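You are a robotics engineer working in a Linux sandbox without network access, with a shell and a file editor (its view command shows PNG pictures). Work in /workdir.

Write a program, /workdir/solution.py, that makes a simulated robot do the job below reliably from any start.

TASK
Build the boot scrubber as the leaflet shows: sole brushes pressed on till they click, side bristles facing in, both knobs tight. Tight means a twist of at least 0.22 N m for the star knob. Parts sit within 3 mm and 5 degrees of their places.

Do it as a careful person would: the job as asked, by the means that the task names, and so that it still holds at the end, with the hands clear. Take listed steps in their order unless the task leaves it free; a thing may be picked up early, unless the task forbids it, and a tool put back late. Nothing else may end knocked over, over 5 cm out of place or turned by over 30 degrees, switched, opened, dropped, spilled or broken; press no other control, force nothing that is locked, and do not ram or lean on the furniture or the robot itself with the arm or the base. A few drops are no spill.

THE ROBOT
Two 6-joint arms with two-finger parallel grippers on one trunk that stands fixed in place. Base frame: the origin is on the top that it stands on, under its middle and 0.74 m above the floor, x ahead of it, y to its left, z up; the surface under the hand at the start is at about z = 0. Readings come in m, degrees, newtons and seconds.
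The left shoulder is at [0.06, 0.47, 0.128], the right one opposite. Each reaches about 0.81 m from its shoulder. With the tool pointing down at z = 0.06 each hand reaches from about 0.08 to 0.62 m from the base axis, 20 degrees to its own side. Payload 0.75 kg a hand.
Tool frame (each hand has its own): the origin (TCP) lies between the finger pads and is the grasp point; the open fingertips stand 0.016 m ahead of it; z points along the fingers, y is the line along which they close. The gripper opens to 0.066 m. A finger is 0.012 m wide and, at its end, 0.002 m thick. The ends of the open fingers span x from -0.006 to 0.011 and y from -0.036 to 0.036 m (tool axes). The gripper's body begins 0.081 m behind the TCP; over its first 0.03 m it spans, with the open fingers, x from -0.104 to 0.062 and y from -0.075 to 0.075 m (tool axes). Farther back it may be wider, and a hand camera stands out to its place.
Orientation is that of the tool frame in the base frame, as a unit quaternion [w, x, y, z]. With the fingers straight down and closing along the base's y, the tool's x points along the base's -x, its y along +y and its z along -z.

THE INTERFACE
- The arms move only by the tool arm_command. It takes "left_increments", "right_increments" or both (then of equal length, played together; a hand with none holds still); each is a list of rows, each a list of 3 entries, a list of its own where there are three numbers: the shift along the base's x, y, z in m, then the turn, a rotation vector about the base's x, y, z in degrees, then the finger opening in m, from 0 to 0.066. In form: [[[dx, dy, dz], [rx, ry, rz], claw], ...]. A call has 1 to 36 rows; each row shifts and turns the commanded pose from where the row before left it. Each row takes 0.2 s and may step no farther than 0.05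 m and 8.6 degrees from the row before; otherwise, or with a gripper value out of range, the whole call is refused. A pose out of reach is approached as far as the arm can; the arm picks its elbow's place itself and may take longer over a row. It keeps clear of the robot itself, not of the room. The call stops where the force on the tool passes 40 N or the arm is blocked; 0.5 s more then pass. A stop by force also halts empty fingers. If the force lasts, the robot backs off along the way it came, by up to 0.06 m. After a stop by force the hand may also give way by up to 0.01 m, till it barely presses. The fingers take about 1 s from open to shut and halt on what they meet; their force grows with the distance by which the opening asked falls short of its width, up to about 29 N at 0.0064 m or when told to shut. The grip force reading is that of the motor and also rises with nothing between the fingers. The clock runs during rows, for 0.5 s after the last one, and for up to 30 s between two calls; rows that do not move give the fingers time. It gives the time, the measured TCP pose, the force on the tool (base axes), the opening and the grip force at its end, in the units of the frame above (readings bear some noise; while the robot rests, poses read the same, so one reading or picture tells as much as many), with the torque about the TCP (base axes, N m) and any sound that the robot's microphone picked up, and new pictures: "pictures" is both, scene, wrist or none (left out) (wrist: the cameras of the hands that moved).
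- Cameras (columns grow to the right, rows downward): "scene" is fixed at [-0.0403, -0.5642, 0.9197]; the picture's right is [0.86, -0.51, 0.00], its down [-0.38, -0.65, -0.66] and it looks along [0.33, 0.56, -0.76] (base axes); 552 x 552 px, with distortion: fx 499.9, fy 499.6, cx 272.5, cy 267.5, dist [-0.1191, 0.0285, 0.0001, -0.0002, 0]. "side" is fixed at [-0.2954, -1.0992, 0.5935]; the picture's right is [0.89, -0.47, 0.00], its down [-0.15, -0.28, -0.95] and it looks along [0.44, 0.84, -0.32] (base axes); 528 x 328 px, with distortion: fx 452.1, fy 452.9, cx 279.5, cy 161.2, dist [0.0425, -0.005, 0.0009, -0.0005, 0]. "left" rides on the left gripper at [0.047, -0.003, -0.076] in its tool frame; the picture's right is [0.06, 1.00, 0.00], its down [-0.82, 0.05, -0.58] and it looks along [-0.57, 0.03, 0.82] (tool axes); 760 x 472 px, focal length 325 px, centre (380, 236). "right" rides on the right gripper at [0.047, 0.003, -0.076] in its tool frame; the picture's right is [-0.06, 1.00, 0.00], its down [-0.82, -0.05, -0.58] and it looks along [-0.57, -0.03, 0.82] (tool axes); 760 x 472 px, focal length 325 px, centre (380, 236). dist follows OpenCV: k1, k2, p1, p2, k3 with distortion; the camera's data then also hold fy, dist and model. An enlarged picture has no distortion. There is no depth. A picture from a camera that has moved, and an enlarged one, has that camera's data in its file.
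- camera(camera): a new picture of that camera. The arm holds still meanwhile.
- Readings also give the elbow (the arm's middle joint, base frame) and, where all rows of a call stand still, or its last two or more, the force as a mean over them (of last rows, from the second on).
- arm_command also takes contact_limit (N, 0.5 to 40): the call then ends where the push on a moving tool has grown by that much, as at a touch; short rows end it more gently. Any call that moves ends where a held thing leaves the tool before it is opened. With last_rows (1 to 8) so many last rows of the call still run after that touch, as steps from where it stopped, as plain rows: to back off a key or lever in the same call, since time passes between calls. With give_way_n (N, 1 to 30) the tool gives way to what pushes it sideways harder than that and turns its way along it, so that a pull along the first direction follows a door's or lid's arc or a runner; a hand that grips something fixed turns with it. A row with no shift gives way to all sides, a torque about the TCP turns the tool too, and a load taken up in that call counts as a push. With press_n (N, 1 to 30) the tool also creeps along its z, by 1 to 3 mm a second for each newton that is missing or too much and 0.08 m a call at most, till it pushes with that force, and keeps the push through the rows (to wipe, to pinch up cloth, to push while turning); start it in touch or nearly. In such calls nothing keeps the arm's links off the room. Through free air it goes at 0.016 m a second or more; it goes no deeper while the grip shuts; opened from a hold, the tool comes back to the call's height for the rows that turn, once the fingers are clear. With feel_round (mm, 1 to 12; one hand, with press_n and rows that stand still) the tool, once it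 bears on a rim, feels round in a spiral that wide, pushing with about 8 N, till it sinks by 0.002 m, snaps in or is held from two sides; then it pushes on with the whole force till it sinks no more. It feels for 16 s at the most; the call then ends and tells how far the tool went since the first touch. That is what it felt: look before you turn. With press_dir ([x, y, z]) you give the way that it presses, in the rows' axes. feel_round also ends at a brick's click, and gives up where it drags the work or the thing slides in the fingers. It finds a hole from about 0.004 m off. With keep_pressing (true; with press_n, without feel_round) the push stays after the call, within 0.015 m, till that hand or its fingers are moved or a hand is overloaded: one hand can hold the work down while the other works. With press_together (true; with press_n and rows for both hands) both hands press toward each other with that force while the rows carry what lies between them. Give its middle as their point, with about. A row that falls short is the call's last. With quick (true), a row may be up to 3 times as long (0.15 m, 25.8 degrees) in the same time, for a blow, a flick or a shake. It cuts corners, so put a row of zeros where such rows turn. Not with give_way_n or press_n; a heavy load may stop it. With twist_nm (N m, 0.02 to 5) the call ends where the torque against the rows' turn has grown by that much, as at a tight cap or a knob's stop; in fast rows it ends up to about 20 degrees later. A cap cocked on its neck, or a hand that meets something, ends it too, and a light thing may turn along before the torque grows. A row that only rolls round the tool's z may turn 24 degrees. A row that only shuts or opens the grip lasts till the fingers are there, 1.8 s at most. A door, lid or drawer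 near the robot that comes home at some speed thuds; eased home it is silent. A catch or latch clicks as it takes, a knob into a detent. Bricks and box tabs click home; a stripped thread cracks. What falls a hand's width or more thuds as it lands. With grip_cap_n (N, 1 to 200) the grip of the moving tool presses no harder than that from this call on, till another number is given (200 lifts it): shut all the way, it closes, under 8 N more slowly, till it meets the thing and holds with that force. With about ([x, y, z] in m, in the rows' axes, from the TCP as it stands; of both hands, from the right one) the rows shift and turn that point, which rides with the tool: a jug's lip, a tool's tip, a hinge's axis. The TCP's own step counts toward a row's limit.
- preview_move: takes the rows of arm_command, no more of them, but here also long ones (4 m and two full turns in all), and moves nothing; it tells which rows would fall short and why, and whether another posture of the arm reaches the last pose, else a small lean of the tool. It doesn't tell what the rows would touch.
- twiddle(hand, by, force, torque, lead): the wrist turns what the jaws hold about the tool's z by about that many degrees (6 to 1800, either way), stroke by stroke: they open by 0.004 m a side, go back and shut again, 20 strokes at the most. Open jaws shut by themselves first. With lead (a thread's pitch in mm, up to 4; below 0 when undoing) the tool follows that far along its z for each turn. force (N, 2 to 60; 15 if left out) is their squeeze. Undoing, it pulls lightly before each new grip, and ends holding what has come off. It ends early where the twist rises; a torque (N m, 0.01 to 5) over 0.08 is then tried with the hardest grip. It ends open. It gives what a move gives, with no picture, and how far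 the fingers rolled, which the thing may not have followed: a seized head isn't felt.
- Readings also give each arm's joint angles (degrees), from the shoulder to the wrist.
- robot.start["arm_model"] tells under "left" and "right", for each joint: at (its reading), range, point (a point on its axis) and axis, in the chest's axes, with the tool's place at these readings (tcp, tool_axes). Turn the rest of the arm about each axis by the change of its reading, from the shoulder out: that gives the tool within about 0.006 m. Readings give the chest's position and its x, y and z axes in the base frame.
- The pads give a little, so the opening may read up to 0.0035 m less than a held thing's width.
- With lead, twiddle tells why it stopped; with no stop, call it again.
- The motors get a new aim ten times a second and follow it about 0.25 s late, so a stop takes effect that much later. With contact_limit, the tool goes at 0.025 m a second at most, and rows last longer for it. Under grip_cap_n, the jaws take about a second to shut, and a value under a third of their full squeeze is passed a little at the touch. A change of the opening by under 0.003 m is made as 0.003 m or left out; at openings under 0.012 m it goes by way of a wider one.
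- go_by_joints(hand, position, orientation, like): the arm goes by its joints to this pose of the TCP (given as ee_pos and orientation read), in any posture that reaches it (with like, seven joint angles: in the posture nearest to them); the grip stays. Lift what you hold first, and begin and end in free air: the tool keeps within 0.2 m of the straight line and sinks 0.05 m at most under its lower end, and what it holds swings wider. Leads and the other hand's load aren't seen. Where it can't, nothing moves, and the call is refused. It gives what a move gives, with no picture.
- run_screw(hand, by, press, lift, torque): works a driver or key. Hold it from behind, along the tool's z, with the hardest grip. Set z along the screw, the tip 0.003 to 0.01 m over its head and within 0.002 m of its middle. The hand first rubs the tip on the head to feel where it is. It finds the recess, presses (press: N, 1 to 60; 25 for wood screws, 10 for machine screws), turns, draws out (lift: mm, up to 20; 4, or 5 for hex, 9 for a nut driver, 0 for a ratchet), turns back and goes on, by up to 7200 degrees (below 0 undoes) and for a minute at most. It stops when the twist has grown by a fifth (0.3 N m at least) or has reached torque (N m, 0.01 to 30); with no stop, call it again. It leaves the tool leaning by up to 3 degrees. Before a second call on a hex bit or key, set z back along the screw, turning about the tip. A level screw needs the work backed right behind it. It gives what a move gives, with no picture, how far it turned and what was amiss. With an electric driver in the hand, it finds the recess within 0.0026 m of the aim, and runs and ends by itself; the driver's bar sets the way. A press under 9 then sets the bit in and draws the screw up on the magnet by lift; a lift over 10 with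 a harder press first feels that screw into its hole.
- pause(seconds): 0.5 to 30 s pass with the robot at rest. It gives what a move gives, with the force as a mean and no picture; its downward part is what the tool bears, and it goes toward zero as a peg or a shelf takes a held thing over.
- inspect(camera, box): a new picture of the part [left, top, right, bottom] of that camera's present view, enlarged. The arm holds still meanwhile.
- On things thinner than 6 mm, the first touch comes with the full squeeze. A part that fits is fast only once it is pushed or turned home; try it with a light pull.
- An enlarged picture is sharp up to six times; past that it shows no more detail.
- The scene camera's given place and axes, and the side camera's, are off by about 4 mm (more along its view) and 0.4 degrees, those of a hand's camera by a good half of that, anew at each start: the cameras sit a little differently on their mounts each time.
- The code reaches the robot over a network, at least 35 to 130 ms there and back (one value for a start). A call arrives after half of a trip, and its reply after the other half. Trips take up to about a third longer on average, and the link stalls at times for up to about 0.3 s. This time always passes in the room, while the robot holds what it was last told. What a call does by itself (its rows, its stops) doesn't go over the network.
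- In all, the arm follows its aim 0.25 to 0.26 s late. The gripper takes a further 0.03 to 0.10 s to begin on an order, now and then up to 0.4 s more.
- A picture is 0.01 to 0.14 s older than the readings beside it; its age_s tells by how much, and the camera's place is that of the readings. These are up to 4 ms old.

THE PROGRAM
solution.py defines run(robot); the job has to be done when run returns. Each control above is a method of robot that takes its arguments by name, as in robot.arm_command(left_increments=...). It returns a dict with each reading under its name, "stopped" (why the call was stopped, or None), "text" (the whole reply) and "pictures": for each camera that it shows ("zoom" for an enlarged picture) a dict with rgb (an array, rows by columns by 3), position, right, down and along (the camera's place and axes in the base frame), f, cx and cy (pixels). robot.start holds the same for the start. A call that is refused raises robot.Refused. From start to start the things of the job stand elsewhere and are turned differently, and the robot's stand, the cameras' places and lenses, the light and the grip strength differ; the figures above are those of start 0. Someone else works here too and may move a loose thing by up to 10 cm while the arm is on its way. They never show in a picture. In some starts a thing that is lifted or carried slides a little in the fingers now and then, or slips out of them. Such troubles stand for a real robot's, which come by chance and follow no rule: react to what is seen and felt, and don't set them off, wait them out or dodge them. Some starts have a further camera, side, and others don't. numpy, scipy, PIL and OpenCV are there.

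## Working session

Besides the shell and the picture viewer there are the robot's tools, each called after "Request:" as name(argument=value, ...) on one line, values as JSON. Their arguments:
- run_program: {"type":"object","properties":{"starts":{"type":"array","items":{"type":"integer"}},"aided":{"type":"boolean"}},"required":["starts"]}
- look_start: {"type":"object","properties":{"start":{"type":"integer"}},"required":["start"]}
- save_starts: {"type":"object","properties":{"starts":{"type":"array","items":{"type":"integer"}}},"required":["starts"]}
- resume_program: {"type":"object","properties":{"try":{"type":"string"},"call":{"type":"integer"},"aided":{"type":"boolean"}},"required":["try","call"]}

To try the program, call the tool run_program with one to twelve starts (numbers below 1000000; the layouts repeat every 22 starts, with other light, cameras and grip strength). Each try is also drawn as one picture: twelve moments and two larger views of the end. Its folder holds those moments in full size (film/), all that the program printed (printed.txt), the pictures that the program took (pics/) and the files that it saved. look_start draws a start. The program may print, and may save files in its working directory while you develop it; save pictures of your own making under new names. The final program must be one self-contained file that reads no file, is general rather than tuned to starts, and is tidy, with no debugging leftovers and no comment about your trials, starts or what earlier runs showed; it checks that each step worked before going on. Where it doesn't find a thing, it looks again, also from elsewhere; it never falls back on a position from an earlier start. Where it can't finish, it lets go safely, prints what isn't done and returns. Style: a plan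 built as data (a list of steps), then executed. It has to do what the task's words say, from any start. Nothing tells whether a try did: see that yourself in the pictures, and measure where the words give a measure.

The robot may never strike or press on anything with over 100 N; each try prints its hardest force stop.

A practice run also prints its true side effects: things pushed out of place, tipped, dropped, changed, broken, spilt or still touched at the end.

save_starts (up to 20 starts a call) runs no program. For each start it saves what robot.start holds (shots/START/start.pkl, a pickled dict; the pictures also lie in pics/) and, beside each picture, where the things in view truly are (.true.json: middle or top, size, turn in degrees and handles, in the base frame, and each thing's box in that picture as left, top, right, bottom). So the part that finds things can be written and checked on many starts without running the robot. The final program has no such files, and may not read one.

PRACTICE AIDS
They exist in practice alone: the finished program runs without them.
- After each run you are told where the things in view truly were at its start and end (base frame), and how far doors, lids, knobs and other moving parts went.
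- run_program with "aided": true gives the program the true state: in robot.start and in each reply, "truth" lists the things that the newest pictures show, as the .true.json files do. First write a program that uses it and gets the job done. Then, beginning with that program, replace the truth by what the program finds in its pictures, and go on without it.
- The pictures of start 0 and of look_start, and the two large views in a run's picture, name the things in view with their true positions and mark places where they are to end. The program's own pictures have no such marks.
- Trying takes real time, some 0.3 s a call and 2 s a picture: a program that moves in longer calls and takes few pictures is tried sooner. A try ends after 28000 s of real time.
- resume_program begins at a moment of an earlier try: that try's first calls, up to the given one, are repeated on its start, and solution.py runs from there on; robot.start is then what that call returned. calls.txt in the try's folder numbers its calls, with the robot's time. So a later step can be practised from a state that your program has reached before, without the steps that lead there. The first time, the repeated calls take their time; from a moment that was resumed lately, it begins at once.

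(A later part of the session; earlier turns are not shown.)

View /workdir/tmp/o.jpg

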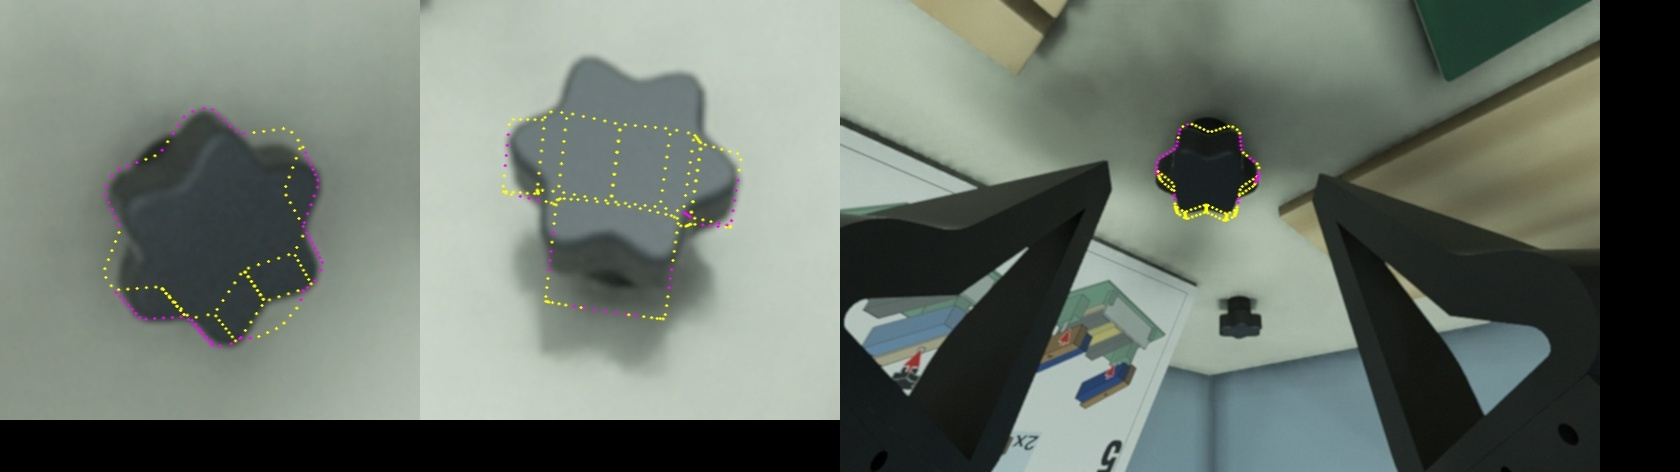

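```bash
cd /workdir; wc src/*.py; cat src/a_geom.py src/b_vision.py src/c_parts.py
```

```text
   66   191  1586 src/a_geom.py
  382  2818 21840 src/b_vision.py
  150  1292  8904 src/c_parts.py
   73   549  4115 src/d_kin.py
  216  1191 10358 src/e_arm.py
  307  1916 16844 src/f_bench.py
  300  2043 18009 src/g_work.py
  269  1425 13021 src/h_job.py
 1763 11425 94677 total
import copy
import functools
import itertools

import cv2
import numpy as np
from scipy.optimize import least_squares
from scipy.sparse.csgraph import dijkstra
from scipy.spatial.transform import Rotation

MM = 0.001
X, Y, Z = np.eye(3)


# ---------------------------------------------------------------- poses (4 x 4 matrices)

def pose(position=(0, 0, 0), rotation=None):
    out = np.eye(4)
    out[:3, 3] = position
    if rotation is not None:
        out[:3, :3] = rotation
    return out


def shift(x=0.0, y=0.0, z=0.0):
    return pose((x, y, z))


def turn(axis, degrees):
    return pose(rotation=cv2.Rodrigues(np.asarray(axis, float) * np.radians(degrees))[0])


def inv(t):
    return pose(-t[:3, :3].T @ t[:3, 3], t[:3, :3].T)


def carry(t, points):
    return np.asarray(points) @ t[:3, :3].T + t[:3, 3]


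def unit(v):
    return v / (np.linalg.norm(v, axis=-1, keepdims=True) + 1e-12)


def rotvec(rotation):
    return Rotation.from_matrix(rotation).as_rotvec()


def nudged(t, step):
    """The pose shifted by step[:3] and turned about its own origin by step[3:], in the outer axes."""
    return pose(t[:3, 3] + step[:3], cv2.Rodrigues(np.array(step[3:6], float))[0] @ t[:3, :3])


def offset(a, b):
    """The step that takes pose b to pose a."""
    return np.r_[a[:3, 3] - b[:3, 3], rotvec(a[:3, :3] @ b[:3, :3].T)]


def apart(a, b):
    """Distance in m and angle in degrees between two poses."""
    step = offset(a, b)
    return np.linalg.norm(step[:3]), np.degrees(np.linalg.norm(step[3:]))


def heading(v):
    return np.degrees(np.arctan2(v[1], v[0]))


# ---------------------------------------------------------------- shapes

GREEN, WOOD, YELLOW, BLUE, BLACK, STEEL, SHINE, HOLE, GLOSS = range(9)
NOTHING = -1
FUZZY = 0.5 * MM


class Solid:
    """A convex prism or stump between two level outlines, given in mm; ragged is how far its edges stray."""

    def __init__(self, foot, top, zs, paint, smooth=False, ragged=0.2):
        n = len(foot)
        foot, top = (np.c_[outline, np.full(n, z)] * MM for outline, z in zip((foot, top), zs))
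        sides = unit(np.cross(np.roll(foot, -1, 0) - foot, top - foot))
        self.normals = np.vstack([sides, -Z, Z])
        self.levels = np.r_[(sides * foot).sum(1), -foot[0, 2], top[0, 2]]
        self.corners, self.paint, self.ragged = np.vstack([foot, top]), paint, ragged * MM
        self.edges, self.quads = [], []
        for i in range(1, n - 1, 2):
            fan = [0, i, i + 1, (i + 2) % n]
            self.quads += [(foot[fan], -Z), (top[fan], Z)]
        for i in range(n):
            j = (i + 1) % n
            self.quads.append((np.array([foot[i], foot[j], top[j], top[i]]), sides[i]))
            self.edges += [(foot[i], foot[j], i, n, True), (top[i], top[j], i, n + 1, True),
                           (foot[j], top[j], i, j, not smooth)]

    def gap(self, points):
        """About how far each point lies outside; below zero inside."""
        return (points @ self.normals.T - self.levels).max(-1)

    def entry(self, eye, rays):
        """How far along each ray the solid is entered, infinite where it is missed."""
        rate = rays @ self.normals.T
        reach = (self.levels - self.normals @ eye) / np.where(np.abs(rate) < 1e-12, 1e-12, rate)
        near, far = np.where(rate < 0, reach, -np.inf).max(1), np.where(rate >= 0, reach, np.inf).min(1)
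        return np.where((near < far) & (near > 0), near, np.inf)


def oblong(xs, ys):
    (x0, x1), (y0, y1) = sorted(xs), sorted(ys)
    return [(x0, y0), (x1, y0), (x1, y1), (x0, y1)]


def block(xs, ys, zs, paint=NOTHING, top=None, **more):
    return Solid(oblong(xs, ys), oblong(*(top or (xs, ys))), zs, paint, **more)


def rod(x, y, radius, zs, paint=NOTHING, taper=1.0, sides=12, **more):
    angles = np.arange(sides) * 2 * np.pi / sides
    ring = np.c_[np.cos(angles), np.sin(angles)] * radius * 2 / (1 + np.cos(np.pi / sides))
    return Solid(ring + (x, y), ring * taper + (x, y), zs, paint, smooth=True, **more)


class Shape:
    """Solids that make up one thing."""

    def __init__(self, solids, spacing=3.0):
        self.solids, self.spacing = solids, spacing * MM
        self.corners = np.vstack([s.corners for s in solids])
        self.box = self.corners.min(0), self.corners.max(0)
        self.middle, self.radius = (self.box[0] + self.box[1]) / 2, np.linalg.norm(self.box[1] - self.box[0]) / 2 + MM

    def paint_at(self, points):
        paint = np.full(len(points), NOTHING)
        for solid in self.solids:
            paint[solid.gap(points) <= 0] = solid.paint
        return paint

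    def outline(self):
        """Points along the outer edges, each with its step, its two faces' normals, sharpness, paint and raggedness."""
        rows = []
        for solid in self.solids:
            for a, b, left, right, sharp in solid.edges:
                count = max(1, int(np.linalg.norm(b - a) / self.spacing))
                rows += [np.r_[a + share * (b - a), (b - a) / count, solid.normals[left], solid.normals[right],
                               sharp, solid.paint, solid.ragged] for share in (np.arange(count) + 0.5) / count]
        rows = np.array(rows)
        points, left, right, paint = rows[:, :3], rows[:, 6:9], rows[:, 9:12], rows[:, 13]
        on_left, on_right, beyond = (self.paint_at(points + 0.1 * MM * unit(way))
                                     for way in (left - right, right - left, left + right))
        flush = ((on_left == paint) | (on_right == paint)) & (beyond == NOTHING)
        rows = rows[~flush & ((on_left == NOTHING) | (on_right == NOTHING))]
        return (*np.split(rows[:, :12], 4, axis=1), rows[:, 12] > 0, rows[:, 13].astype(int), rows[:, 14])

    def skin(self):
        """Points spread over the outer faces, each with its outward normal times its area, and its paint."""
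        quads = [(quad, normal, np.linalg.norm(np.cross(quad[2] - quad[0], quad[3] - quad[1])) / 2, solid.paint)
                 for solid in self.solids for quad, normal in solid.quads]
        spacing, rows = np.sqrt(sum(quad[2] for quad in quads) / 260), []
        for (a, b, c, d), normal, area, paint in quads:
            across, up = (max(1, round(np.linalg.norm(v) / spacing)) for v in (b - a, d - a))
            rows += [np.r_[(1 - v) * (a + u * (b - a)) + v * (d + u * (c - d)), normal * area / across / up, paint]
                     for u in (np.arange(across) + 0.5) / across for v in (np.arange(up) + 0.5) / up]
        rows = np.array(rows)
        rows = rows[self.paint_at(rows[:, :3] + 0.3 * MM * unit(rows[:, 3:6])) == NOTHING]
        return rows[:, :3], rows[:, 3:6], rows[:, 6].astype(int)

    def probes(self):
        """Points all over the faces, edges included, to try for collisions."""
        points = []
        for (a, b, c, d), _ in (quad for solid in self.solids for quad in solid.quads):
            u, v = np.meshgrid(*(np.linspace(0, 1, int(np.linalg.norm(side) / (3 * self.spacing)) + 2) for side in (b - a, d - a)))
            u, v = u.reshape(-1, 1), v.reshape(-1, 1)
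            points.append((1 - v) * (a + u * (b - a)) + v * (d + u * (c - d)))
        return np.unique(np.vstack(points).round(4), axis=0)

    def gap(self, place, points, far=0.03):
        """About the least distance of these points from the shape at this pose, far at the most."""
        local = carry(inv(place), points)
        local = local[((local > self.box[0] - far) & (local < self.box[1] + far)).all(1)]
        return min(far, *(solid.gap(local).min() for solid in self.solids)) if len(local) else far


def cast(things, eye, rays):
    """Depth and paint of the first of the (shape, pose) pairs that each ray meets."""
    depth, paint = np.full(len(rays), np.inf), np.full(len(rays), NOTHING)
    for shape, place in things:
        own_eye, own_rays = carry(inv(place), eye), rays @ place[:3, :3]
        near = np.flatnonzero(np.linalg.norm(np.cross(unit(own_rays), shape.middle - own_eye), axis=1) < shape.radius)
        for solid in shape.solids if len(near) else ():
            hit = solid.entry(own_eye, own_rays[near])
            paint[near[hit < depth[near]]] = solid.paint
            depth[near] = np.minimum(depth[near], hit)
    return depth, paint


# ---------------------------------------------------------------- pictures

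def ramp(value, low, high):
    return np.clip((value - low) / (high - low), 0, 1)


def table_colour(rgb):
    """The colour of the bare table top: the commonest bright, nearly grey one."""
    pixels = cv2.blur(rgb, (5, 5))[::4, ::4].reshape(-1, 3).astype(np.float32) + 4
    red, blue = np.log(pixels[:, 0] / pixels[:, 1]), np.log(pixels[:, 2] / pixels[:, 1])
    grey = pixels[(np.abs(red + 0.08) < 0.14) & (np.abs(blue + 0.08) < 0.1) & (pixels[:, 1] > 60)]
    if len(grey) < 100:
        return np.array([140.0, 153.0, 140.0])
    return np.median(grey[grey[:, 1] >= np.percentile(grey[:, 1], 40)], axis=0)


class View:
    """A picture with its camera's pose, and for each pixel how well it suits each paint."""

    def __init__(self, picture, camera, white, slack):
        self.camera, self.rgb, self.slack = camera, picture["rgb"], slack
        self.f, self.centre = picture["f"], np.array([picture["cx"], picture["cy"]]) - 0.5
        self.size = np.array(self.rgb.shape[1::-1])
        self.blind = np.zeros(self.rgb.shape[:2], np.float32)
        light = (self.rgb.astype(np.float32) + 4) / np.float32(white)
        self.tone = cv2.GaussianBlur(light, (0, 0), 0.7)
        red, green, blue = cv2.split(np.log(cv2.GaussianBlur(light, (0, 0), 1.0)))
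        a, b = red - green, blue - green
        hue, strength = np.degrees(np.arctan2(-b, a)) % 360, np.hypot(a, b)

        def hued(low, high, least):
            return ramp(hue, low - 4, low + 4) * ramp(hue, high + 4, high - 4) * ramp(strength, least / 2, least * 1.5)

        black = ramp(green, -0.6, -0.85) * ramp(a - b + 0.42 * (green + 0.85), 0.04, -0.04) * ramp(strength, 0.46, 0.32)
        yellow = hued(70, 98, 0.32) * (1 - black)
        wood = ramp(a - b, 0.08, 0.18) * ramp(a, -0.02, 0.03) * (1 - yellow) * (1 - black)
        steel = ramp(a - b, 0.2, 0.08) * ramp(strength, 0.36, 0.2) * ramp(green, -1.5, -1.0)
        shine = ramp(b - a, 0.02, 0.08) * ramp(strength, 0.3, 0.2) * ramp(green, -0.8, -0.5)
        dent = cv2.morphologyEx(green, cv2.MORPH_BLACKHAT, np.ones((int(0.07 * self.f) | 1,) * 2))
        self.paints = [hued(130, 188, 0.2), wood, yellow, hued(212, 275, 0.36), black, steel, shine,
                       ramp(dent, 0.25, 0.55), np.minimum(steel + wood, 1)]

    def without(self, things, margin=4):
        """The same view, blind where these things are."""
        other, step = copy.copy(self), 4
        columns, rows = (np.arange(step / 2 - 0.5, size, step) for size in self.size)
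        rays = self.rays(np.stack(np.meshgrid(columns, rows), -1)).reshape(-1, 3)
        hit = np.isfinite(cast(things, self.camera[:3, 3], rays)[0]).reshape(len(rows), -1)
        hit = cv2.resize(np.float32(hit), tuple(self.size.tolist()), interpolation=cv2.INTER_NEAREST)
        other.blind = np.maximum(self.blind, cv2.dilate(hit, np.ones((2 * margin + 1,) * 2)))
        return other

    def seen_from(self, camera, slack=None):
        other = copy.copy(self)
        other.camera, other.slack = camera, slack or self.slack
        return other

    def project(self, points, camera=None):
        local = carry(inv(self.camera if camera is None else camera), points)
        return self.f * local[..., :2] / np.maximum(local[..., 2:], 1e-3) + self.centre

    def rays(self, pixels):
        flat = (np.asarray(pixels, float) - self.centre) / self.f
        return np.concatenate([flat, np.ones(flat.shape[:-1] + (1,))], -1) @ self.camera[:3, :3].T

    def on_level(self, pixels, height):
        rays, eye = self.rays(pixels), self.camera[:3, 3]
        return eye + rays * (height - eye[2]) / np.minimum(rays[..., 2:], -1e-3)

    def shows(self, pixels):
        inside = ((pixels > 2) & (pixels < self.size - 3)).all(-1)
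        return inside & (pick(self.blind, pixels) < 0.5)


def pick(image, pixels, border=cv2.BORDER_REPLICATE):
    """The image's values at these pixels."""
    flat = np.asarray(pixels, np.float32).reshape(-1, 2)
    padded = np.vstack([flat, np.zeros((-len(flat) % 512 + 512, 2), np.float32)]).reshape(-1, 512, 2)
    values = cv2.remap(image, padded, None, cv2.INTER_LINEAR, borderMode=border)
    return values.reshape((-1,) + image.shape[2:])[:len(flat)].reshape(pixels.shape[:-1] + image.shape[2:])


# ---------------------------------------------------------------- fitting shapes to pictures

class Edges:
    """The edges of a shape that a view should show, each with the likeliest edges found across it."""

    def __init__(self, view, shape, place, others=(), reach=8):
        self.view, eye = view, view.camera[:3, 3]
        points, steps, left, right, sharp, paint, ragged = shape.outline
        to_eye = carry(inv(place), eye) - points
        sees_left, sees_right = (left * to_eye).sum(1) > 0, (right * to_eye).sum(1) > 0
        depth, pixels = (carry(place, points) - eye) @ view.camera[:3, 2], view.project(carry(place, points))
        along = view.project(carry(place, points + steps)) - pixels
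        outward = view.project(carry(place, points + 0.5 * MM * unit(left + right))) - pixels
        normals = unit(along) @ [[0, 1], [-1, 0]]
        normals *= np.sign((outward * normals).sum(1))[:, None]
        index = np.flatnonzero(((sees_left ^ sees_right) | (sees_left & sees_right & sharp)) & (depth > 0.01) &
                               view.shows(pixels + 3 * normals) & view.shows(pixels - 3 * normals))
        rays = view.rays(np.vstack([pixels[index] + side * normals[index] for side in (0, -1, 1)]))
        sight, seen = (v.reshape(3, -1) for v in cast([(shape, place), *others], eye, rays))
        keep = (sight[0] > depth[index] - 0.5 * MM) & (seen[1] == paint[index])
        keep &= (ragged[index] < FUZZY) | (seen[1] != seen[2])
        self.index, self.inner, self.outer = index[keep], seen[1][keep], seen[2][keep]
        self.points, self.pixels, self.normals = points[self.index], pixels[self.index], normals[self.index]
        self.fuzzy = (ragged[self.index] >= FUZZY) & (self.inner != BLACK)
        self.ragged = (ragged * view.f / depth)[self.index]
        self.share = np.minimum(1.0, np.linalg.norm(along[self.index], axis=1) / 6)
        self.search(reach)

    def search(self, reach, most=3, band=4):
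        view, count = self.view, len(self.index)
        self.found, self.score = np.zeros((count, most)), np.zeros((count, most))
< truncated lines 322-360 >
...     spread = np.hypot(blur, self.ragged)[:, None]
        gap = self.found - moved[:, None]
        like = self.score * np.exp(-0.5 * (gap / spread) ** 2)
        match = like.sum(1)
        return (like * gap).sum(1) / (match + 1e-9), self.share * match / (match + 0.1) / spread[:, 0] ** 2, match


class Fit:
    """The pose of a shape that best suits some views, each of whose cameras may be off by its slack.

    doubt: how far the guess may be off, in mm and degrees, along the given axes; reaches: how far to look for edges, in mm.
    """

    def __init__(self, shape, guess, views, doubt, others=(), reaches=(10, 5, 2.5, 1.2), axes=np.eye(4)):
        self.place, self.cameras = guess, [v.camera for v in views]
        firmness = np.diag(np.concatenate([spread(*doubt)] + [spread(*v.slack) for v in views]) ** -2)
        both = np.kron(np.eye(2), axes[:3, :3])
        firmness[:6, :6] = both @ firmness[:6, :6] @ both.T
        for reach in reaches:
            spans = [int(np.clip(reach * MM * v.f / np.linalg.norm(c[:3, 3] - guess[:3, 3]), 3, 40))
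                     for v, c in zip(views, self.cameras)]
            self.edges = [Edges(v.seen_from(c), shape, self.place, others, span) for v, c, span in zip(views, self.cameras, spans)]
            for blur in np.geomspace(0.5, 0.125, 5):
                away = np.concatenate([offset(self.place, guess)] + [offset(c, v.camera) for c, v in zip(self.cameras, views)])
                normal, drive, matches = firmness.copy(), -firmness @ away, []
                for k, (edges, camera) in enumerate(zip(self.edges, self.cameras)):
                    gap, weight, match = edges.pull(edges.moved(self.place, camera), max(blur * spans[k], 0.6))
                    weight = weight * np.where((edges.inner == edges.outer) & (reach > 6), 0.1, 1.0)
                    slopes, own = edges.slopes(self.place, camera), np.r_[0:6, 6 * k + 6:6 * k + 12]
                    normal[np.ix_(own, own)] += slopes.T @ (weight[:, None] * slopes)
                    drive[own] += slopes.T @ (weight * gap)
                    matches.append(ramp(match, 0.03, 0.4))
                step = np.linalg.solve(normal, drive).reshape(-1, 6)
                self.place = nudged(self.place, step[0])
                self.cameras = [nudged(c, s) for c, s in zip(self.cameras, step[1:])]
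        self.covariance = np.linalg.inv(normal)[:6, :6]
        shares = [e.share * (e.inner != e.outer) for e in self.edges]
        self.qualities = [share @ match / (share.sum() + 5) for share, match in zip(shares, matches)]
        self.quality = np.concatenate(shares) @ np.concatenate(matches) / (np.concatenate(shares).sum() + 5)


def spread(mm, degrees):
    """Six standard deviations from one or three in mm and one or three in degrees."""
    return np.r_[np.broadcast_to(mm, 3) * MM, np.radians(np.broadcast_to(degrees, 3))]


def cover(shape, poses, spots, views, halo=None):
    """For each pose shifted by each spot, the area that the views show in the shape's own paints, less that in others.

    With a halo (a distance), a paint counts for less where there is more of it around.
    """
    scores, (points, areas, paints) = np.zeros((len(poses), len(spots))), shape.skin
    for view in views:
        to_eye = view.camera[:3, 3] - spots - poses[0][:3, 3]
        local_spots, proofs = np.float32(carry(inv(view.camera), spots)), {}
        for paint in set(paints):
            most = {WOOD: 1 if halo else 0.1, STEEL: 0.1, GLOSS: 0, HOLE: 0, SHINE: 3}.get(paint, 1)
            proof = np.minimum((4 if paint == SHINE else 2) * view.paints[paint] - 1, most)
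            if halo and most > 0.1:
                width = int(2 * halo * view.f / np.linalg.norm(to_eye, axis=1).mean()) * 2 + 1
                proof -= 0.9 * cv2.blur(view.paints[paint] * (1 - view.blind), (width, width)) * view.paints[paint]
            proofs[paint] = proof * (1 - view.blind)
        for k, place in enumerate(poses):
            facing = unit(to_eye) @ (areas @ place[:3, :3].T).T
            for paint, proof in proofs.items():
                own = (paints == paint) & (facing.max(0) > 0)
                local = local_spots[:, None] + np.float32(carry(place, points[own]) @ view.camera[:3, :3])
                pixels = view.f * local[..., :2] / np.maximum(local[..., 2:], 1e-3) + np.float32(view.centre)
                scores[k] += (pick(proof, pixels, cv2.BORDER_CONSTANT) * np.maximum(facing[:, own], 0)).sum(1)
    return scores


def grid(xs, ys, step):
    x, y = np.meshgrid(*(np.arange(low, high + step / 2, step) for low, high in (xs, ys)))
    return np.c_[x.ravel(), y.ravel(), np.zeros(x.size)]


def sharpen(shape, place, views, step, halo=None):
    """The pose nearby, on the same level, that covers the shape's paints best."""
    for size, degrees in ((step / 2, 4.0), (step / 5, 1.5)):
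        poses = [nudged(place, np.radians([0, 0, 0, 0, 0, k * degrees])) for k in range(-2, 3)]
        spots = grid((-2 * size, 2 * size), (-2 * size, 2 * size), size)
        scores = cover(shape, poses, spots, views, halo) * (1 - 0.002 * np.linalg.norm(spots, axis=1) / size)
        k, i = np.unravel_index(scores.argmax(), scores.shape)
        place = pose(spots[i]) @ poses[k]
    return place


def agreement(shape, place, views, paint, others=()):
    """Of the shape's area in this paint: the share that the views bear out, and the share that they can see."""
    points, areas, paints = shape.skin
    points, areas = carry(place, points[paints == paint]), areas[paints == paint] @ place[:3, :3].T
    right = seen = whole = 0.0
    for view in views:
        eye, pixels = view.camera[:3, 3], view.project(points)
        facing = np.maximum((areas * unit(eye - points)).sum(1), 0) * (cast([(shape, place)], eye, points - eye)[0] > 0.995)
        shown = facing * view.shows(pixels) * (cast(others, eye, points - eye)[0] > 1)
        right, seen, whole = right + shown @ pick(view.paints[paint], pixels), seen + shown.sum(), max(whole, facing.sum())
    return right / (seen + 1e-9), seen / (whole + 1e-9)


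# ---------------------------------------------------------------- the kit, in mm

PLATE_TOP, PIN_TOP, POST_TOP, PEDESTAL_TOP, STUD_TOP = 8.0, 20.0, 42.5, 59.5, 122.2
ROW_Y, PIN_GAP, STUD_X, SLOT_Y = 18.0, 50.0, 100.0, -88.0
SOLE_TOP, SIDE_HALF, KNOB_TOP, BAR_TOP, BOARD_TOP = 45.0, 25.0, 29.0, 60.0, 8.0
DOWN = turn(Y, 180)


def at(x=0.0, y=0.0, z=0.0):
    return shift(x * MM, y * MM, z * MM)


def frame_shape():
    solids = [block((-129.7, 129.7), (-104.8, 104.8), (2.5, PLATE_TOP), GREEN)]
    for s in (-1, 1):
        solids += [block((s * 89.7, s * 111.4), (ROW_Y - 29.7, ROW_Y + 29.7), (PLATE_TOP, PEDESTAL_TOP), GREEN),
                   block((s * 111.4, s * 116.3), (ROW_Y - 29.7, ROW_Y + 29.7), (PLATE_TOP, 76.5), GREEN),
                   block((s * 80.3, s * 97.7), (SLOT_Y - 8.8, SLOT_Y - 3.15), (PLATE_TOP, POST_TOP), GREEN),
                   block((s * 80.3, s * 97.7), (SLOT_Y + 3.15, SLOT_Y + 8.8), (PLATE_TOP, POST_TOP), GREEN),
                   block((s * 91.2, s * 97.7), (SLOT_Y - 3.15, SLOT_Y + 3.15), (PLATE_TOP, POST_TOP), GREEN),
                   rod(s * STUD_X, ROW_Y, 4, (PEDESTAL_TOP, STUD_TOP - 1.5), STEEL),
                   rod(s * STUD_X, ROW_Y, 4, (STUD_TOP - 1.5, STUD_TOP), STEEL, taper=0.7)]
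        solids += [rod(x, ROW_Y + s * PIN_GAP, 3.6, (PIN_TOP - 2, PIN_TOP), STEEL, taper=0.7, ragged=0.4)
                   for x in (-PIN_GAP, 0, PIN_GAP)]
    return Shape(solids)


def sole_shape(paint):
    """The back lies on z = 0, the bristles point up, y runs along it."""
    return Shape([block((-17, 17), (-75, 75), (0, 18), WOOD),
                  block((-13.5, 13.5), (-71.5, 71.5), (18, SOLE_TOP), paint, top=((-14.7, 14.7), (-72, 72)), ragged=0.8)])


def side_shape():
    """The hole runs along z, the bristles point along x."""
    return Shape([block((-11, 11), (-75, 75), (-SIDE_HALF, SIDE_HALF), WOOD),
                  block((11, 42), (-72.3, 72.3), (-21.7, 21.7), BLUE, ragged=0.8),
                  rod(0, 0, 4.5, (-SIDE_HALF - 0.3, SIDE_HALF + 0.3), HOLE)])


def knob_shape():
    """The hub stands on z = 0, a lobe points along x."""
    lobe = np.array([(12.8, -7.4), (19.7, -2.1), (19.7, 2.1), (12.8, 7.4)])
    lobes = [lobe @ turn(Z, 60 * k)[:2, :2].T for k in range(6)]
    star = [Solid(outline, outline, (17, KNOB_TOP - 0.5), BLACK) for outline in [[lobe[0] for lobe in lobes], *lobes]]
    return Shape([rod(0, 0, 10.5, (0, 17), BLACK), *star, rod(0, 0, 4.2, (-0.4, 0), HOLE)], 1.5)


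def bar_solids(z):
    return [block((-90, 90), (-2.4, 2.4), (z, z + BAR_TOP - 0.3), GLOSS),
            block((-90, 90), (-2.4, 2.4), (z + BAR_TOP - 0.3, z + BAR_TOP), SHINE)]


def grip(centre, closing, approach, depth):
    """The tool's pose with its pads on either side of a point, its fingertips that far past the point."""
    y, z = np.array(closing, float), np.array(approach, float)
    return pose(np.array(centre) * MM, np.c_[np.cross(y, z), y, z]) @ at(z=depth - 16)


def grips_across(centre, closing, approach, width, depth, offsets, pitches, cost=0.0):
    """Grips along a long thing, both ways round; each is (tool pose, width, cost)."""
    along = np.cross(closing, approach)
    return [(grip(centre + along * aside, np.multiply(closing, flip), turn(closing, pitch)[:3, :3] @ approach, depth),
             width * MM, cost + abs(aside) / 20 + abs(pitch) / 15)
            for aside in offsets for pitch in pitches for flip in (1, -1)]


def leaning_grips(centre, closing, approach, width):
    """Grips across a long thing with the hand leaning to one side, the fingertips level with the centre on average."""
    slants = [(turn(np.cross(closing, approach), lean)[:3, :3], 3 + abs(lean) / 10) for lean in (-20, 20, -30, 30)]
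    return [g for slant, cost in slants
            for g in grips_across(centre, slant @ closing, slant @ approach, width + 3, 0, (0, -15, 15), (0, -15, 15), cost)]


def knob_grips():
    """Across two valleys from above; across the star or the hub at a slant."""
    ways = [turn(Z, 30 * k)[:3, 0] for k in range(12)]
    fitting = [(grip((0, 0, 23), way, -Z, 9), 36 * MM, 0.0) for way in ways[1::2]]
    slanting = [(grip((0, 0, height), way, turn(way, s * pitch)[:3, :3] @ -Z, depth), width * MM, cost)
                for k, way in enumerate(ways) for s in (-1, 1)
                for pitches, height, depth, width, cost in (((25, 35, 45), 23, 7, 36 if k % 2 else 40, 0.5 if k % 2 else 1),
                                                            ((125, 135), 5, 4, 21, 1)) for pitch in pitches]
    return fitting, slanting


class Kind:
    """What a sort of thing looks like, how it can lie, and how it can be held.

    rests: the ways it lies by itself, each with the turn about the upright after which it looks the same.
    twins: the turns that leave it as it is.
    fitting: the grips that suit fitting it; turning: other grips; leaning: grips that get it away from a wall.
    stages: the ways to set it down that lead on to fitting it, the best first.
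    """

    def __init__(self, name, shape, paint, key, rests, twins=(), fitting=(), turning=(), stages=(), leaning=(), halo=0.025, back_off=50):
        self.name, self.shape, self.paint, self.halo = name, shape, paint, halo
        self.key, self.back_off = np.array(key) * MM, at(z=-back_off)
        self.rests = [(self.lying(rotation), period) for rotation, period in rests]
        self.twins, self.fitting, self.grips = [np.eye(4), *twins], list(fitting), [*fitting, *turning]
        self.stages, self.leaning = [[self.lying(rotation) for rotation in stage] for stage in stages], list(leaning)

    def doubt(self, place, height=4.0):
        """How far it may be from a pose at rest, in mm and degrees, along the axes that it has in that rest."""
        if not self.fitting:
            return (8, 8, 1), (0.5, 0.5, 6)
        bristles_up = self.key[2] > 0.03 and place[2, 2] > 0.9
        return (6, 6, height), (height / 4, 0.1, 6) if bristles_up else (height, height, 6)

    def settled(self, place):
        """The pose that it tips into when let go at this one."""
        up = max((rest[2, :3] @ twin[:3, :3] for rest, _ in self.rests for twin in self.twins), key=lambda up: up @ place[2, :3])
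        corners = carry(place, self.shape.corners)
        pivot, axis = corners[corners[:, 2].argmin()], np.cross(place[:3, :3] @ up, Z)
        return pose(pivot) @ turn(unit(axis), np.degrees(np.arcsin(np.linalg.norm(axis)))) @ pose(-pivot) @ place

    def lying(self, rotation):
        """The pose in which it rests on z = 0 with its key point over the origin."""
        x, y, _ = carry(rotation, self.key)
        return shift(-x, -y, -carry(rotation, self.shape.corners)[:, 2].min()) @ rotation


def sole_kind(name, paint):
    offsets, pitches = (0, -12, 12, -24, 24, -36, 36), (0, -12, 12, -24, 24)
    turning = [g for s in (-1, 1) for g in grips_across((s * 9, 0, 22.5), Z, -s * X, 45, 7, offsets[:5], pitches)]
    return Kind(name, sole_shape(paint), paint, (0, 0, 32), [(np.eye(4), 180), (turn(Y, 92), 360)], [turn(Z, 180)],
                grips_across((0, 0, SOLE_TOP - 11), X, -Z, 32, 11, offsets, pitches), turning,
                [[np.eye(4)], [turn(Y, 32), turn(Y, -32)]],
                leaning_grips((0, 0, 22), X, -Z, 34) + [g for s in (-1, 1) for g in leaning_grips((0, 0, 22.5), Z, s * X, 45)])


FRAME = Kind("frame", frame_shape(), GREEN, (0, 0, 0), [(np.eye(4), 360)], halo=None)
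YELLOW_SOLE, BLACK_SOLE = sole_kind("yellow sole brush", YELLOW), sole_kind("black sole brush", BLACK)
SIDE_BRUSH = Kind(
    "side brush", side_shape(), BLUE, (27, 0, 0), [(np.eye(4), 360), (turn(Y, -90), 180)], [turn(X, 180)],
    [g for s in (-1, 1) for g in grips_across((16, 0, s * 13), X, -s * Z, 54, 11, (0, -15, 15), (0, -12, 12, -24, 24, -34, 34))],
    grips_across((0, 0, 0), Z, -X, 50, -16, (0, -15, 15), (0, -15, 15)), [[np.eye(4), turn(X, 180)]],
    leaning_grips((14, 0, 0), Z, -X, 50) + [g for s in (-1, 1) for g in leaning_grips((16, 0, s * 5), X, -s * Z, 54)])
KNOB = Kind("star knob", knob_shape(), BLACK, (0, 0, 20),
            [(np.eye(4), 60), (turn(X, 180), 60), (turn(X, 66), 360)],
            [turn(Z, 60 * k) for k in range(1, 6)], *knob_grips(),
            [[np.eye(4)], [turn(X, 80) @ turn(Z, 30 * k) for k in range(12)]], back_off=36)
BAR = Kind("mud bar", Shape(bar_solids(0)), SHINE, (0, 0, 30),
           [(turn(X, 90), 180)], [turn(Z, 180)], grips_across((0, 0, BAR_TOP - 14), Y, -Z, 5, 14, (0, -15, 15), (0, -12, 12)))
HOLDER = Kind("bar holder", Shape([block((-70, 70), (s * 2.8, s * 18), (0, 22), WOOD) for s in (-1, 1)]), WOOD, (0, 10, 22),
              [(np.eye(4), 360)])
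HELD_BAR = Kind("mud bar in its holder", Shape(HOLDER.shape.solids + bar_solids(8)),
                WOOD, (0, 10, 22), [(np.eye(4), 360)])
BOARD = Kind("board", Shape([block((-85, 85), (-120, 120), (0, BOARD_TOP), WOOD)]), WOOD, (0, 0, 0), [(np.eye(4), 180)], halo=0.2)
```

```bash
cd /workdir; cat src/d_kin.py src/e_arm.py
```

```text
# ---------------------------------------------------------------- the arms' kinematics

UPPER_ARM, FOREARM, HAND = np.array([0.06, 0.0, 0.3]), 0.3, 0.2
JOINT_LOW, JOINT_HIGH = np.array([-175, -104, 2, -175, -105, -175]), np.array([175, 70, 178, 175, 126, 175])


class Linkage:
    """Waist, shoulder, elbow, forearm roll, wrist pitch and wrist roll of one arm, in degrees."""

    def __init__(self, shoulder):
        self.shoulder = np.array(shoulder, float)
        self.mirror = -np.sign(shoulder[1])

    def links(self, q):
        """Poses of the upper arm, the forearm and the tool."""
        upper = pose(self.shoulder) @ turn(Z, self.mirror * q[0]) @ turn(Y, q[1])
        fore = upper @ pose(UPPER_ARM) @ turn(Y, q[2] - 90)
        wrist = fore @ shift(FOREARM) @ turn(X, self.mirror * q[3]) @ turn(Y, q[4])
        return upper, fore, wrist @ shift(HAND) @ turn(X, self.mirror * q[5]) @ turn(Y, 90)

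    def tool(self, q):
        return self.links(q)[2]

    def joints(self, tool, near=None):
        """The joint angles for a pose of the tool, nearest to those given; None where it is out of reach."""
        x, y, z = tool[:3, 3] - HAND * tool[:3, 2] - self.shoulder
        out, length = np.hypot(x, y), np.linalg.norm(UPPER_ARM)
        bend = (out ** 2 + z ** 2 - length ** 2 - FOREARM ** 2) / (2 * length * FOREARM)
        if abs(bend) > 1:
            return None
        bend, crank = np.arccos(bend), np.arctan2(UPPER_ARM[0], UPPER_ARM[2])
        lean = np.arctan2(out, z) - np.arctan2(FOREARM * np.sin(bend), length + FOREARM * np.cos(bend))
        q = np.degrees([self.mirror * np.arctan2(y, x), lean - crank, bend + crank])
        m = (turn(Z, self.mirror * q[0]) @ turn(Y, q[1] + q[2] - 90)).T[:3, :3] @ (tool @ turn(Y, -90))[:3, :3]
        options = []
        for s in (1, -1):
            wrist = np.degrees([self.mirror * np.arctan2(s * m[1, 0], -s * m[2, 0]), s * np.arccos(np.clip(m[0, 0], -1, 1)),
                                self.mirror * np.arctan2(s * m[0, 1], s * m[0, 2])])
            options.append(np.r_[q, wrist])
        if near is None:
            return options[0]
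        options = [near + (o - near + 180) % 360 - 180 for o in options]
        return min(options, key=lambda o: np.abs(o - near).sum())


# ---------------------------------------------------------------- the robot's body and the room, in mm

BASE = Shape([rod(0, 0, 105, (-128, -116)), rod(0, 0, 74, (-116, -49), taper=0.8), rod(0, 0, 55, (-49, 35))])
UPPER_LINK = Shape([block((-25, 25), (-32, 32), (0, 325)), block((25, 85), (-45, 45), (272, 325))], 8)
FORE_LINK = Shape([block((-20, 70), (-45, 45), (-25, 25)), block((70, 200), (-28, 28), (-25, 25)),
                   block((200, 325), (-36, 36), (-30, 30))], 8)
PALM = Shape([block((-25, 23), (-76, 76), (-96, -72)), block((-40, 20), (-32, 32), (-200, -84)),
              block((23, 62), (-11, 11), (-92, -70)),
              block((-116, -40), (-24, 24), (-134, -115)), block((-116, -55), (-24, 24), (-115, -96), top=((-110, -98), (-24, 24)))])
FINGER = Shape([block((-24, 22), (4.5, 28), (-72, -45), top=((-29, 28), (2.5, 27))),
                block((-29, 28), (2.5, 27), (-45, -25), top=((-20, 22), (1.5, 20))),
                block((-20, 22), (1.5, 20), (-25, 0), top=((-7, 12), (0.3, 8))),
                block((-7, 12), (0.3, 8), (0, 16), top=((-4, 8), (0, 2.5)))], 2)
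MIRROR = np.diag([1.0, -1.0, 1.0, 1.0])


def hand(tool, opening):
    return [(PALM, tool), (FINGER, tool @ shift(y=opening / 2)), (FINGER, tool @ MIRROR @ shift(y=opening / 2))]


TABLE = Shape([block((-400, 900), (-1000, 700), (-300, 0))])
WALL_AND_POLE = Shape([block((-400, 900), (586, 700), (-10, 900)), rod(0, 0, 55, (-10, 120)), block((-150, 30), (-35, 35), (120, 900))])
LEAFLET_AND_NEXT_WORKPLACE = Shape([block((528, 760), (-108, 328), (-10, 275), top=((705, 760), (-108, 328))),
                                    block((180, 760), (-900, -280), (-10, 90)), block((440, 760), (-900, -285), (90, 290))])
ROOM = [(shape, np.eye(4)) for shape in (LEAFLET_AND_NEXT_WORKPLACE, WALL_AND_POLE, TABLE)]
WORK_AREA = (0.08, 0.68), (-0.29, 0.575)


# ---------------------------------------------------------------- one arm

WIDE, STILL, ROLL = 0.066, np.zeros(6), np.eye(6)[5]
EASY_LOW, EASY_HIGH = np.array([-120, -75, 27, -115, 18, -168]), np.array([120, 66, 165, 115, 121, 168])
USUAL_PLAY = np.array([0.1, 0.8, 0.35, 0.1, 0.2, 0.1])


class Setback(Exception):
    """A move or a check went wrong; the step may be tried afresh."""


def camera_pose(picture):
    axes = np.stack([picture["right"], picture["down"], picture["along"]], 1)
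    return pose(picture["position"], Rotation.from_matrix(axes).as_matrix())


def between(a, b, share):
    return nudged(a, share * offset(b, a))


class Arm:
    """Moves one arm by its true pose: the readings are put right by the calibration, the joints' play is taken up."""

    def __init__(self, robot, side):
        self.robot, self.side = robot, side
        model = robot.start["arm_model"][side]
        self.linkage = Linkage(np.add(robot.start["chest position"], model["point"][1]))
        self.zeros, self.mount = np.zeros(6), np.eye(4)
        self.absorb(robot.start)
        self.claw, self.aim, self.lag, self.play, self.sounds = WIDE, self.q.copy(), np.zeros(6), USUAL_PLAY, []
        picture = robot.start["pictures"][side]
        self.lens, self.white = inv(self.reading) @ camera_pose(picture), table_colour(picture["rgb"])
        self.optics = picture
        self.sightings, self.load, self.in_step = [], None, False

    def absorb(self, reply):
        def read(name):
            return reply[f"{self.side}_{name}"]
        w, x, y, z = read("orientation")
        self.reading = pose(read("ee_pos"), Rotation.from_quat([x, y, z, w]).as_matrix())
        self.q = np.delete(read("joint angles"), 2)
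        exact = self.linkage.joints(self.reading, self.q)
        if exact is not None and np.abs(exact - self.q).max() < 0.5:
            self.q = exact
        self.opening, self.twist = read("opening"), -self.reading[:3, 2] @ read("moment")
        self.force = np.array(read("ft_force"))  #D
        return reply

    def truly(self, q, reading, zeros=None):
        """The true pose of something on the hand, from its pose as read."""
        return self.linkage.tool(q + (self.zeros if zeros is None else zeros)) @ inv(self.linkage.tool(q)) @ reading

    @property
    def tool(self):
        return self.truly(self.q, self.reading)

    @property
    def joints(self):
        return self.q + self.zeros

    def body(self, q=None, opening=None):
        upper, fore, tool = self.linkage.links(self.joints if q is None else q)
        return [(BASE, pose(self.linkage.shoulder)), (UPPER_LINK, upper), (FORE_LINK, fore),
                *hand(self.tool if q is None else tool, self.opening if opening is None else opening)]

    def reach(self, tool):
        """Joint angles for a pose, well inside the arm's range; None if there are none."""
        q = self.linkage.joints(tool)
        return q if q is not None and (q > EASY_LOW).all() and (q < EASY_HIGH).all() else None

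    @staticmethod
    def strain(q):
        """How near a posture is to the ends of the arm's range: 0 for not at all."""
        return float((ramp(np.minimum(q - EASY_LOW, EASY_HIGH - q), 25, 0) ** 2).sum())

    def line(self, target, pace):
        """Joint angles along the straight way to a pose, a row for each pace, slowing down at the end."""
        q, origin, way = self.joints, self.tool, []
        distance, angle = apart(target, origin)
        count = int(max(distance / pace, angle / min(6.0, pace * 400))) + 1
        for k in range(1, count + 1):
            q = self.linkage.joints(between(origin, target, np.sin(np.pi / 2 * k / count)), q)
            if q is None or (q < JOINT_LOW).any() or (q > JOINT_HIGH).any():
                raise Setback("a pose is out of reach")
            way.append(q)
        return way

    def sweep(self, start, end):
        """Joint angles evenly from one posture to another, slowing down at the end."""
        length = max(np.abs(end - start).max() / 7, apart(self.linkage.tool(start), self.linkage.tool(end))[0] / 0.04)
        return [start + (end - start) * np.sin(np.pi / 2 * share) for share in np.linspace(0, 1, int(1.4 * length) + 3)[1:]]

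    def command(self, rows, **options):
        for start in range(0, len(rows), 36):
            part = [[row[:3].tolist(), np.degrees(row[3:]).tolist(), self.claw] for row in rows[start:start + 36]]
            reply = self.absorb(self.robot.arm_command(**{f"{self.side}_increments": part}, **options))
            if reply.get("heard"):
                self.sounds.append(str(reply["heard"]))
            if reply["stopped"] or "press_n" in options:
                self.aim, self.in_step = self.q + self.lag, False
            if reply["stopped"]:
                break
        return reply

    def get_in_step(self):
        """Sets the robot's commanded pose outright, in free air: after a stop or a press it is only roughly known."""
        if not self.in_step:
            aim = self.q + self.lag
            tool = self.linkage.tool(aim)
            try:
                self.absorb(self.robot.go_by_joints(hand=self.side, position=tool[:3, 3].tolist(), like=np.insert(aim, 2, 0).tolist(),
                                                    orientation=np.roll(Rotation.from_matrix(tool[:3, :3]).as_quat(), 1).tolist()))
                note("in step", aim - self.q)  #D
                self.aim, self.in_step = aim, True
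            except self.robot.Refused:
                note("REFUSED in step")  #D
                pass

    def aim_at(self, aim):
        """The rows that take the joints' aim to a new one."""
        row = offset(self.linkage.tool(aim), self.linkage.tool(self.aim))
        count = int(max(np.linalg.norm(row[:3]) / 0.049, np.degrees(np.linalg.norm(row[3:])) / 8.5)) + 1
        self.aim = aim
        return [row / count] * count

    def follow(self, way, free=True, **options):
        """Runs through true joint angles, one row each. Each joint is led by its lag, and by its play the way it turns.

        After a free move, one that touches nothing, the lag is learnt anew.
        """
        origin, last, rows, sense = self.q, self.q, [], np.zeros(6)
        for q in way:
            step = q - self.zeros - last
            step[np.abs(step) < np.where(step * sense > 0, 0, 0.06 + self.play / 5)] = 0
            last, sense = last + step, np.where(step == 0, sense, np.sign(step))
            slack = np.clip(self.aim - last - self.lag, -self.play, self.play)
            rows += self.aim_at(last + self.lag + np.where(sense == 0, slack, sense * self.play))
        reply = self.command(rows + [STILL] * 2, **options)
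        if free and self.in_step:
            lead = self.aim - self.q
            lag = np.where(sense != 0, lead - sense * self.play, np.clip(self.lag, lead - self.play, lead + self.play))
            self.lag = self.lag + (lag - self.lag) * (0.9 if np.abs(last - origin).max() > 10 else 0.4)
        return reply

    def measure_play(self):
        """Rocks all joints to and fro a little."""
        middle, leads = self.joints, []
        for side in (1, -1, 1):
            self.run(self.sweep(self.joints, middle + side * np.array([1.5, 1.5, -1.5, 2, 2, 2])))
            leads.append(self.aim - self.q)
        self.play = 0.3 * USUAL_PLAY + 0.3 * np.abs((leads[0] + leads[2]) / 2 - leads[1])
        self.lag = (leads[1] + leads[2]) / 2
        note("play", self.side, self.play, leads[0] - leads[2])  #D

    def run(self, way, **options):
        reply = self.follow(way, **options)
        if reply["stopped"]:
            raise Setback(f"the {self.side} arm was stopped: {reply['stopped']}")

    def go(self, target, pace=0.02, **options):
        self.run(self.line(target, pace), **options)

    def close_in(self, target, way, distances, **options):
        """Comes to a pose along a direction in stages, each of which makes up for the last one's miss."""
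        for distance in distances:
            self.go(pose(-distance * MM * way) @ target, 0.005, **options)

    def relax(self):
        """Stops pressing on what the tool touches."""
        self.follow([self.joints], free=False)

    def press(self, force, rows=(STILL,) * 10, **options):
        """Pushes straight down with this force."""
        return self.command(list(rows), press_n=force, press_dir=[0, 0, -1], **options)

    @property
    def wound(self):
        """The wrist's roll in degrees, rising the way that a screw is tightened."""
        return self.q[5] * self.linkage.mirror

    def roll(self, degrees, **options):
        """Turns the wrist alone, the way that a screw is tightened."""
        count = int(abs(degrees) / 8) + 1
        row = np.r_[0, 0, 0, self.linkage.tool(self.aim)[:3, 2] * np.radians(degrees / count)]
        self.aim = self.aim + ROLL * degrees * self.linkage.mirror
        return self.command([row] * count + [STILL] * 2, **options)

    def centre_on(self, q):
        """Aims all joints but the roll at a posture with no lead for their play, which a rolling wrist shakes out."""
        self.command(self.aim_at(np.where(ROLL, self.aim, q - self.zeros + self.lag)))

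    def fingers(self, opening, **options):
        self.claw = float(np.clip(opening, 0, WIDE))
        return self.command([STILL] * 3, **options)


def calibrate(arms, landmark):
    """Solves for the arms' joint zeros and camera seats from their sightings of a landmark; gives its pose."""
    landmark = shift(*landmark[:2, 3]) @ turn(Z, heading(landmark[:3, 0]))
    doubts = np.r_[spread((30, 30, 0.5), (0.1, 0.1, 5)), np.tile(np.r_[1.2, 0.6, 0.6, 3, 3, 3, spread(2.5, 0.25)], len(arms))]

    def misses(x):
        values, out = x * doubts, [x]
        place = nudged(landmark, values[:6])
        for arm, own in zip(arms, values[6:].reshape(-1, 12)):
            mount = nudged(np.eye(4), own[6:])
            out += [weight @ offset(arm.truly(q, camera, own[:6]) @ mount @ seen, place)
                    for q, camera, seen, weight in arm.sightings]
        return np.concatenate(out)

    values = least_squares(misses, np.zeros(len(doubts)), loss="soft_l1", f_scale=2.0, xtol=1e-4).x * doubts
    for arm, own in zip(arms, values[6:].reshape(-1, 12)):
        arm.zeros, arm.mount = own[:6], nudged(np.eye(4), own[6:])
    return nudged(landmark, values[:6])
```

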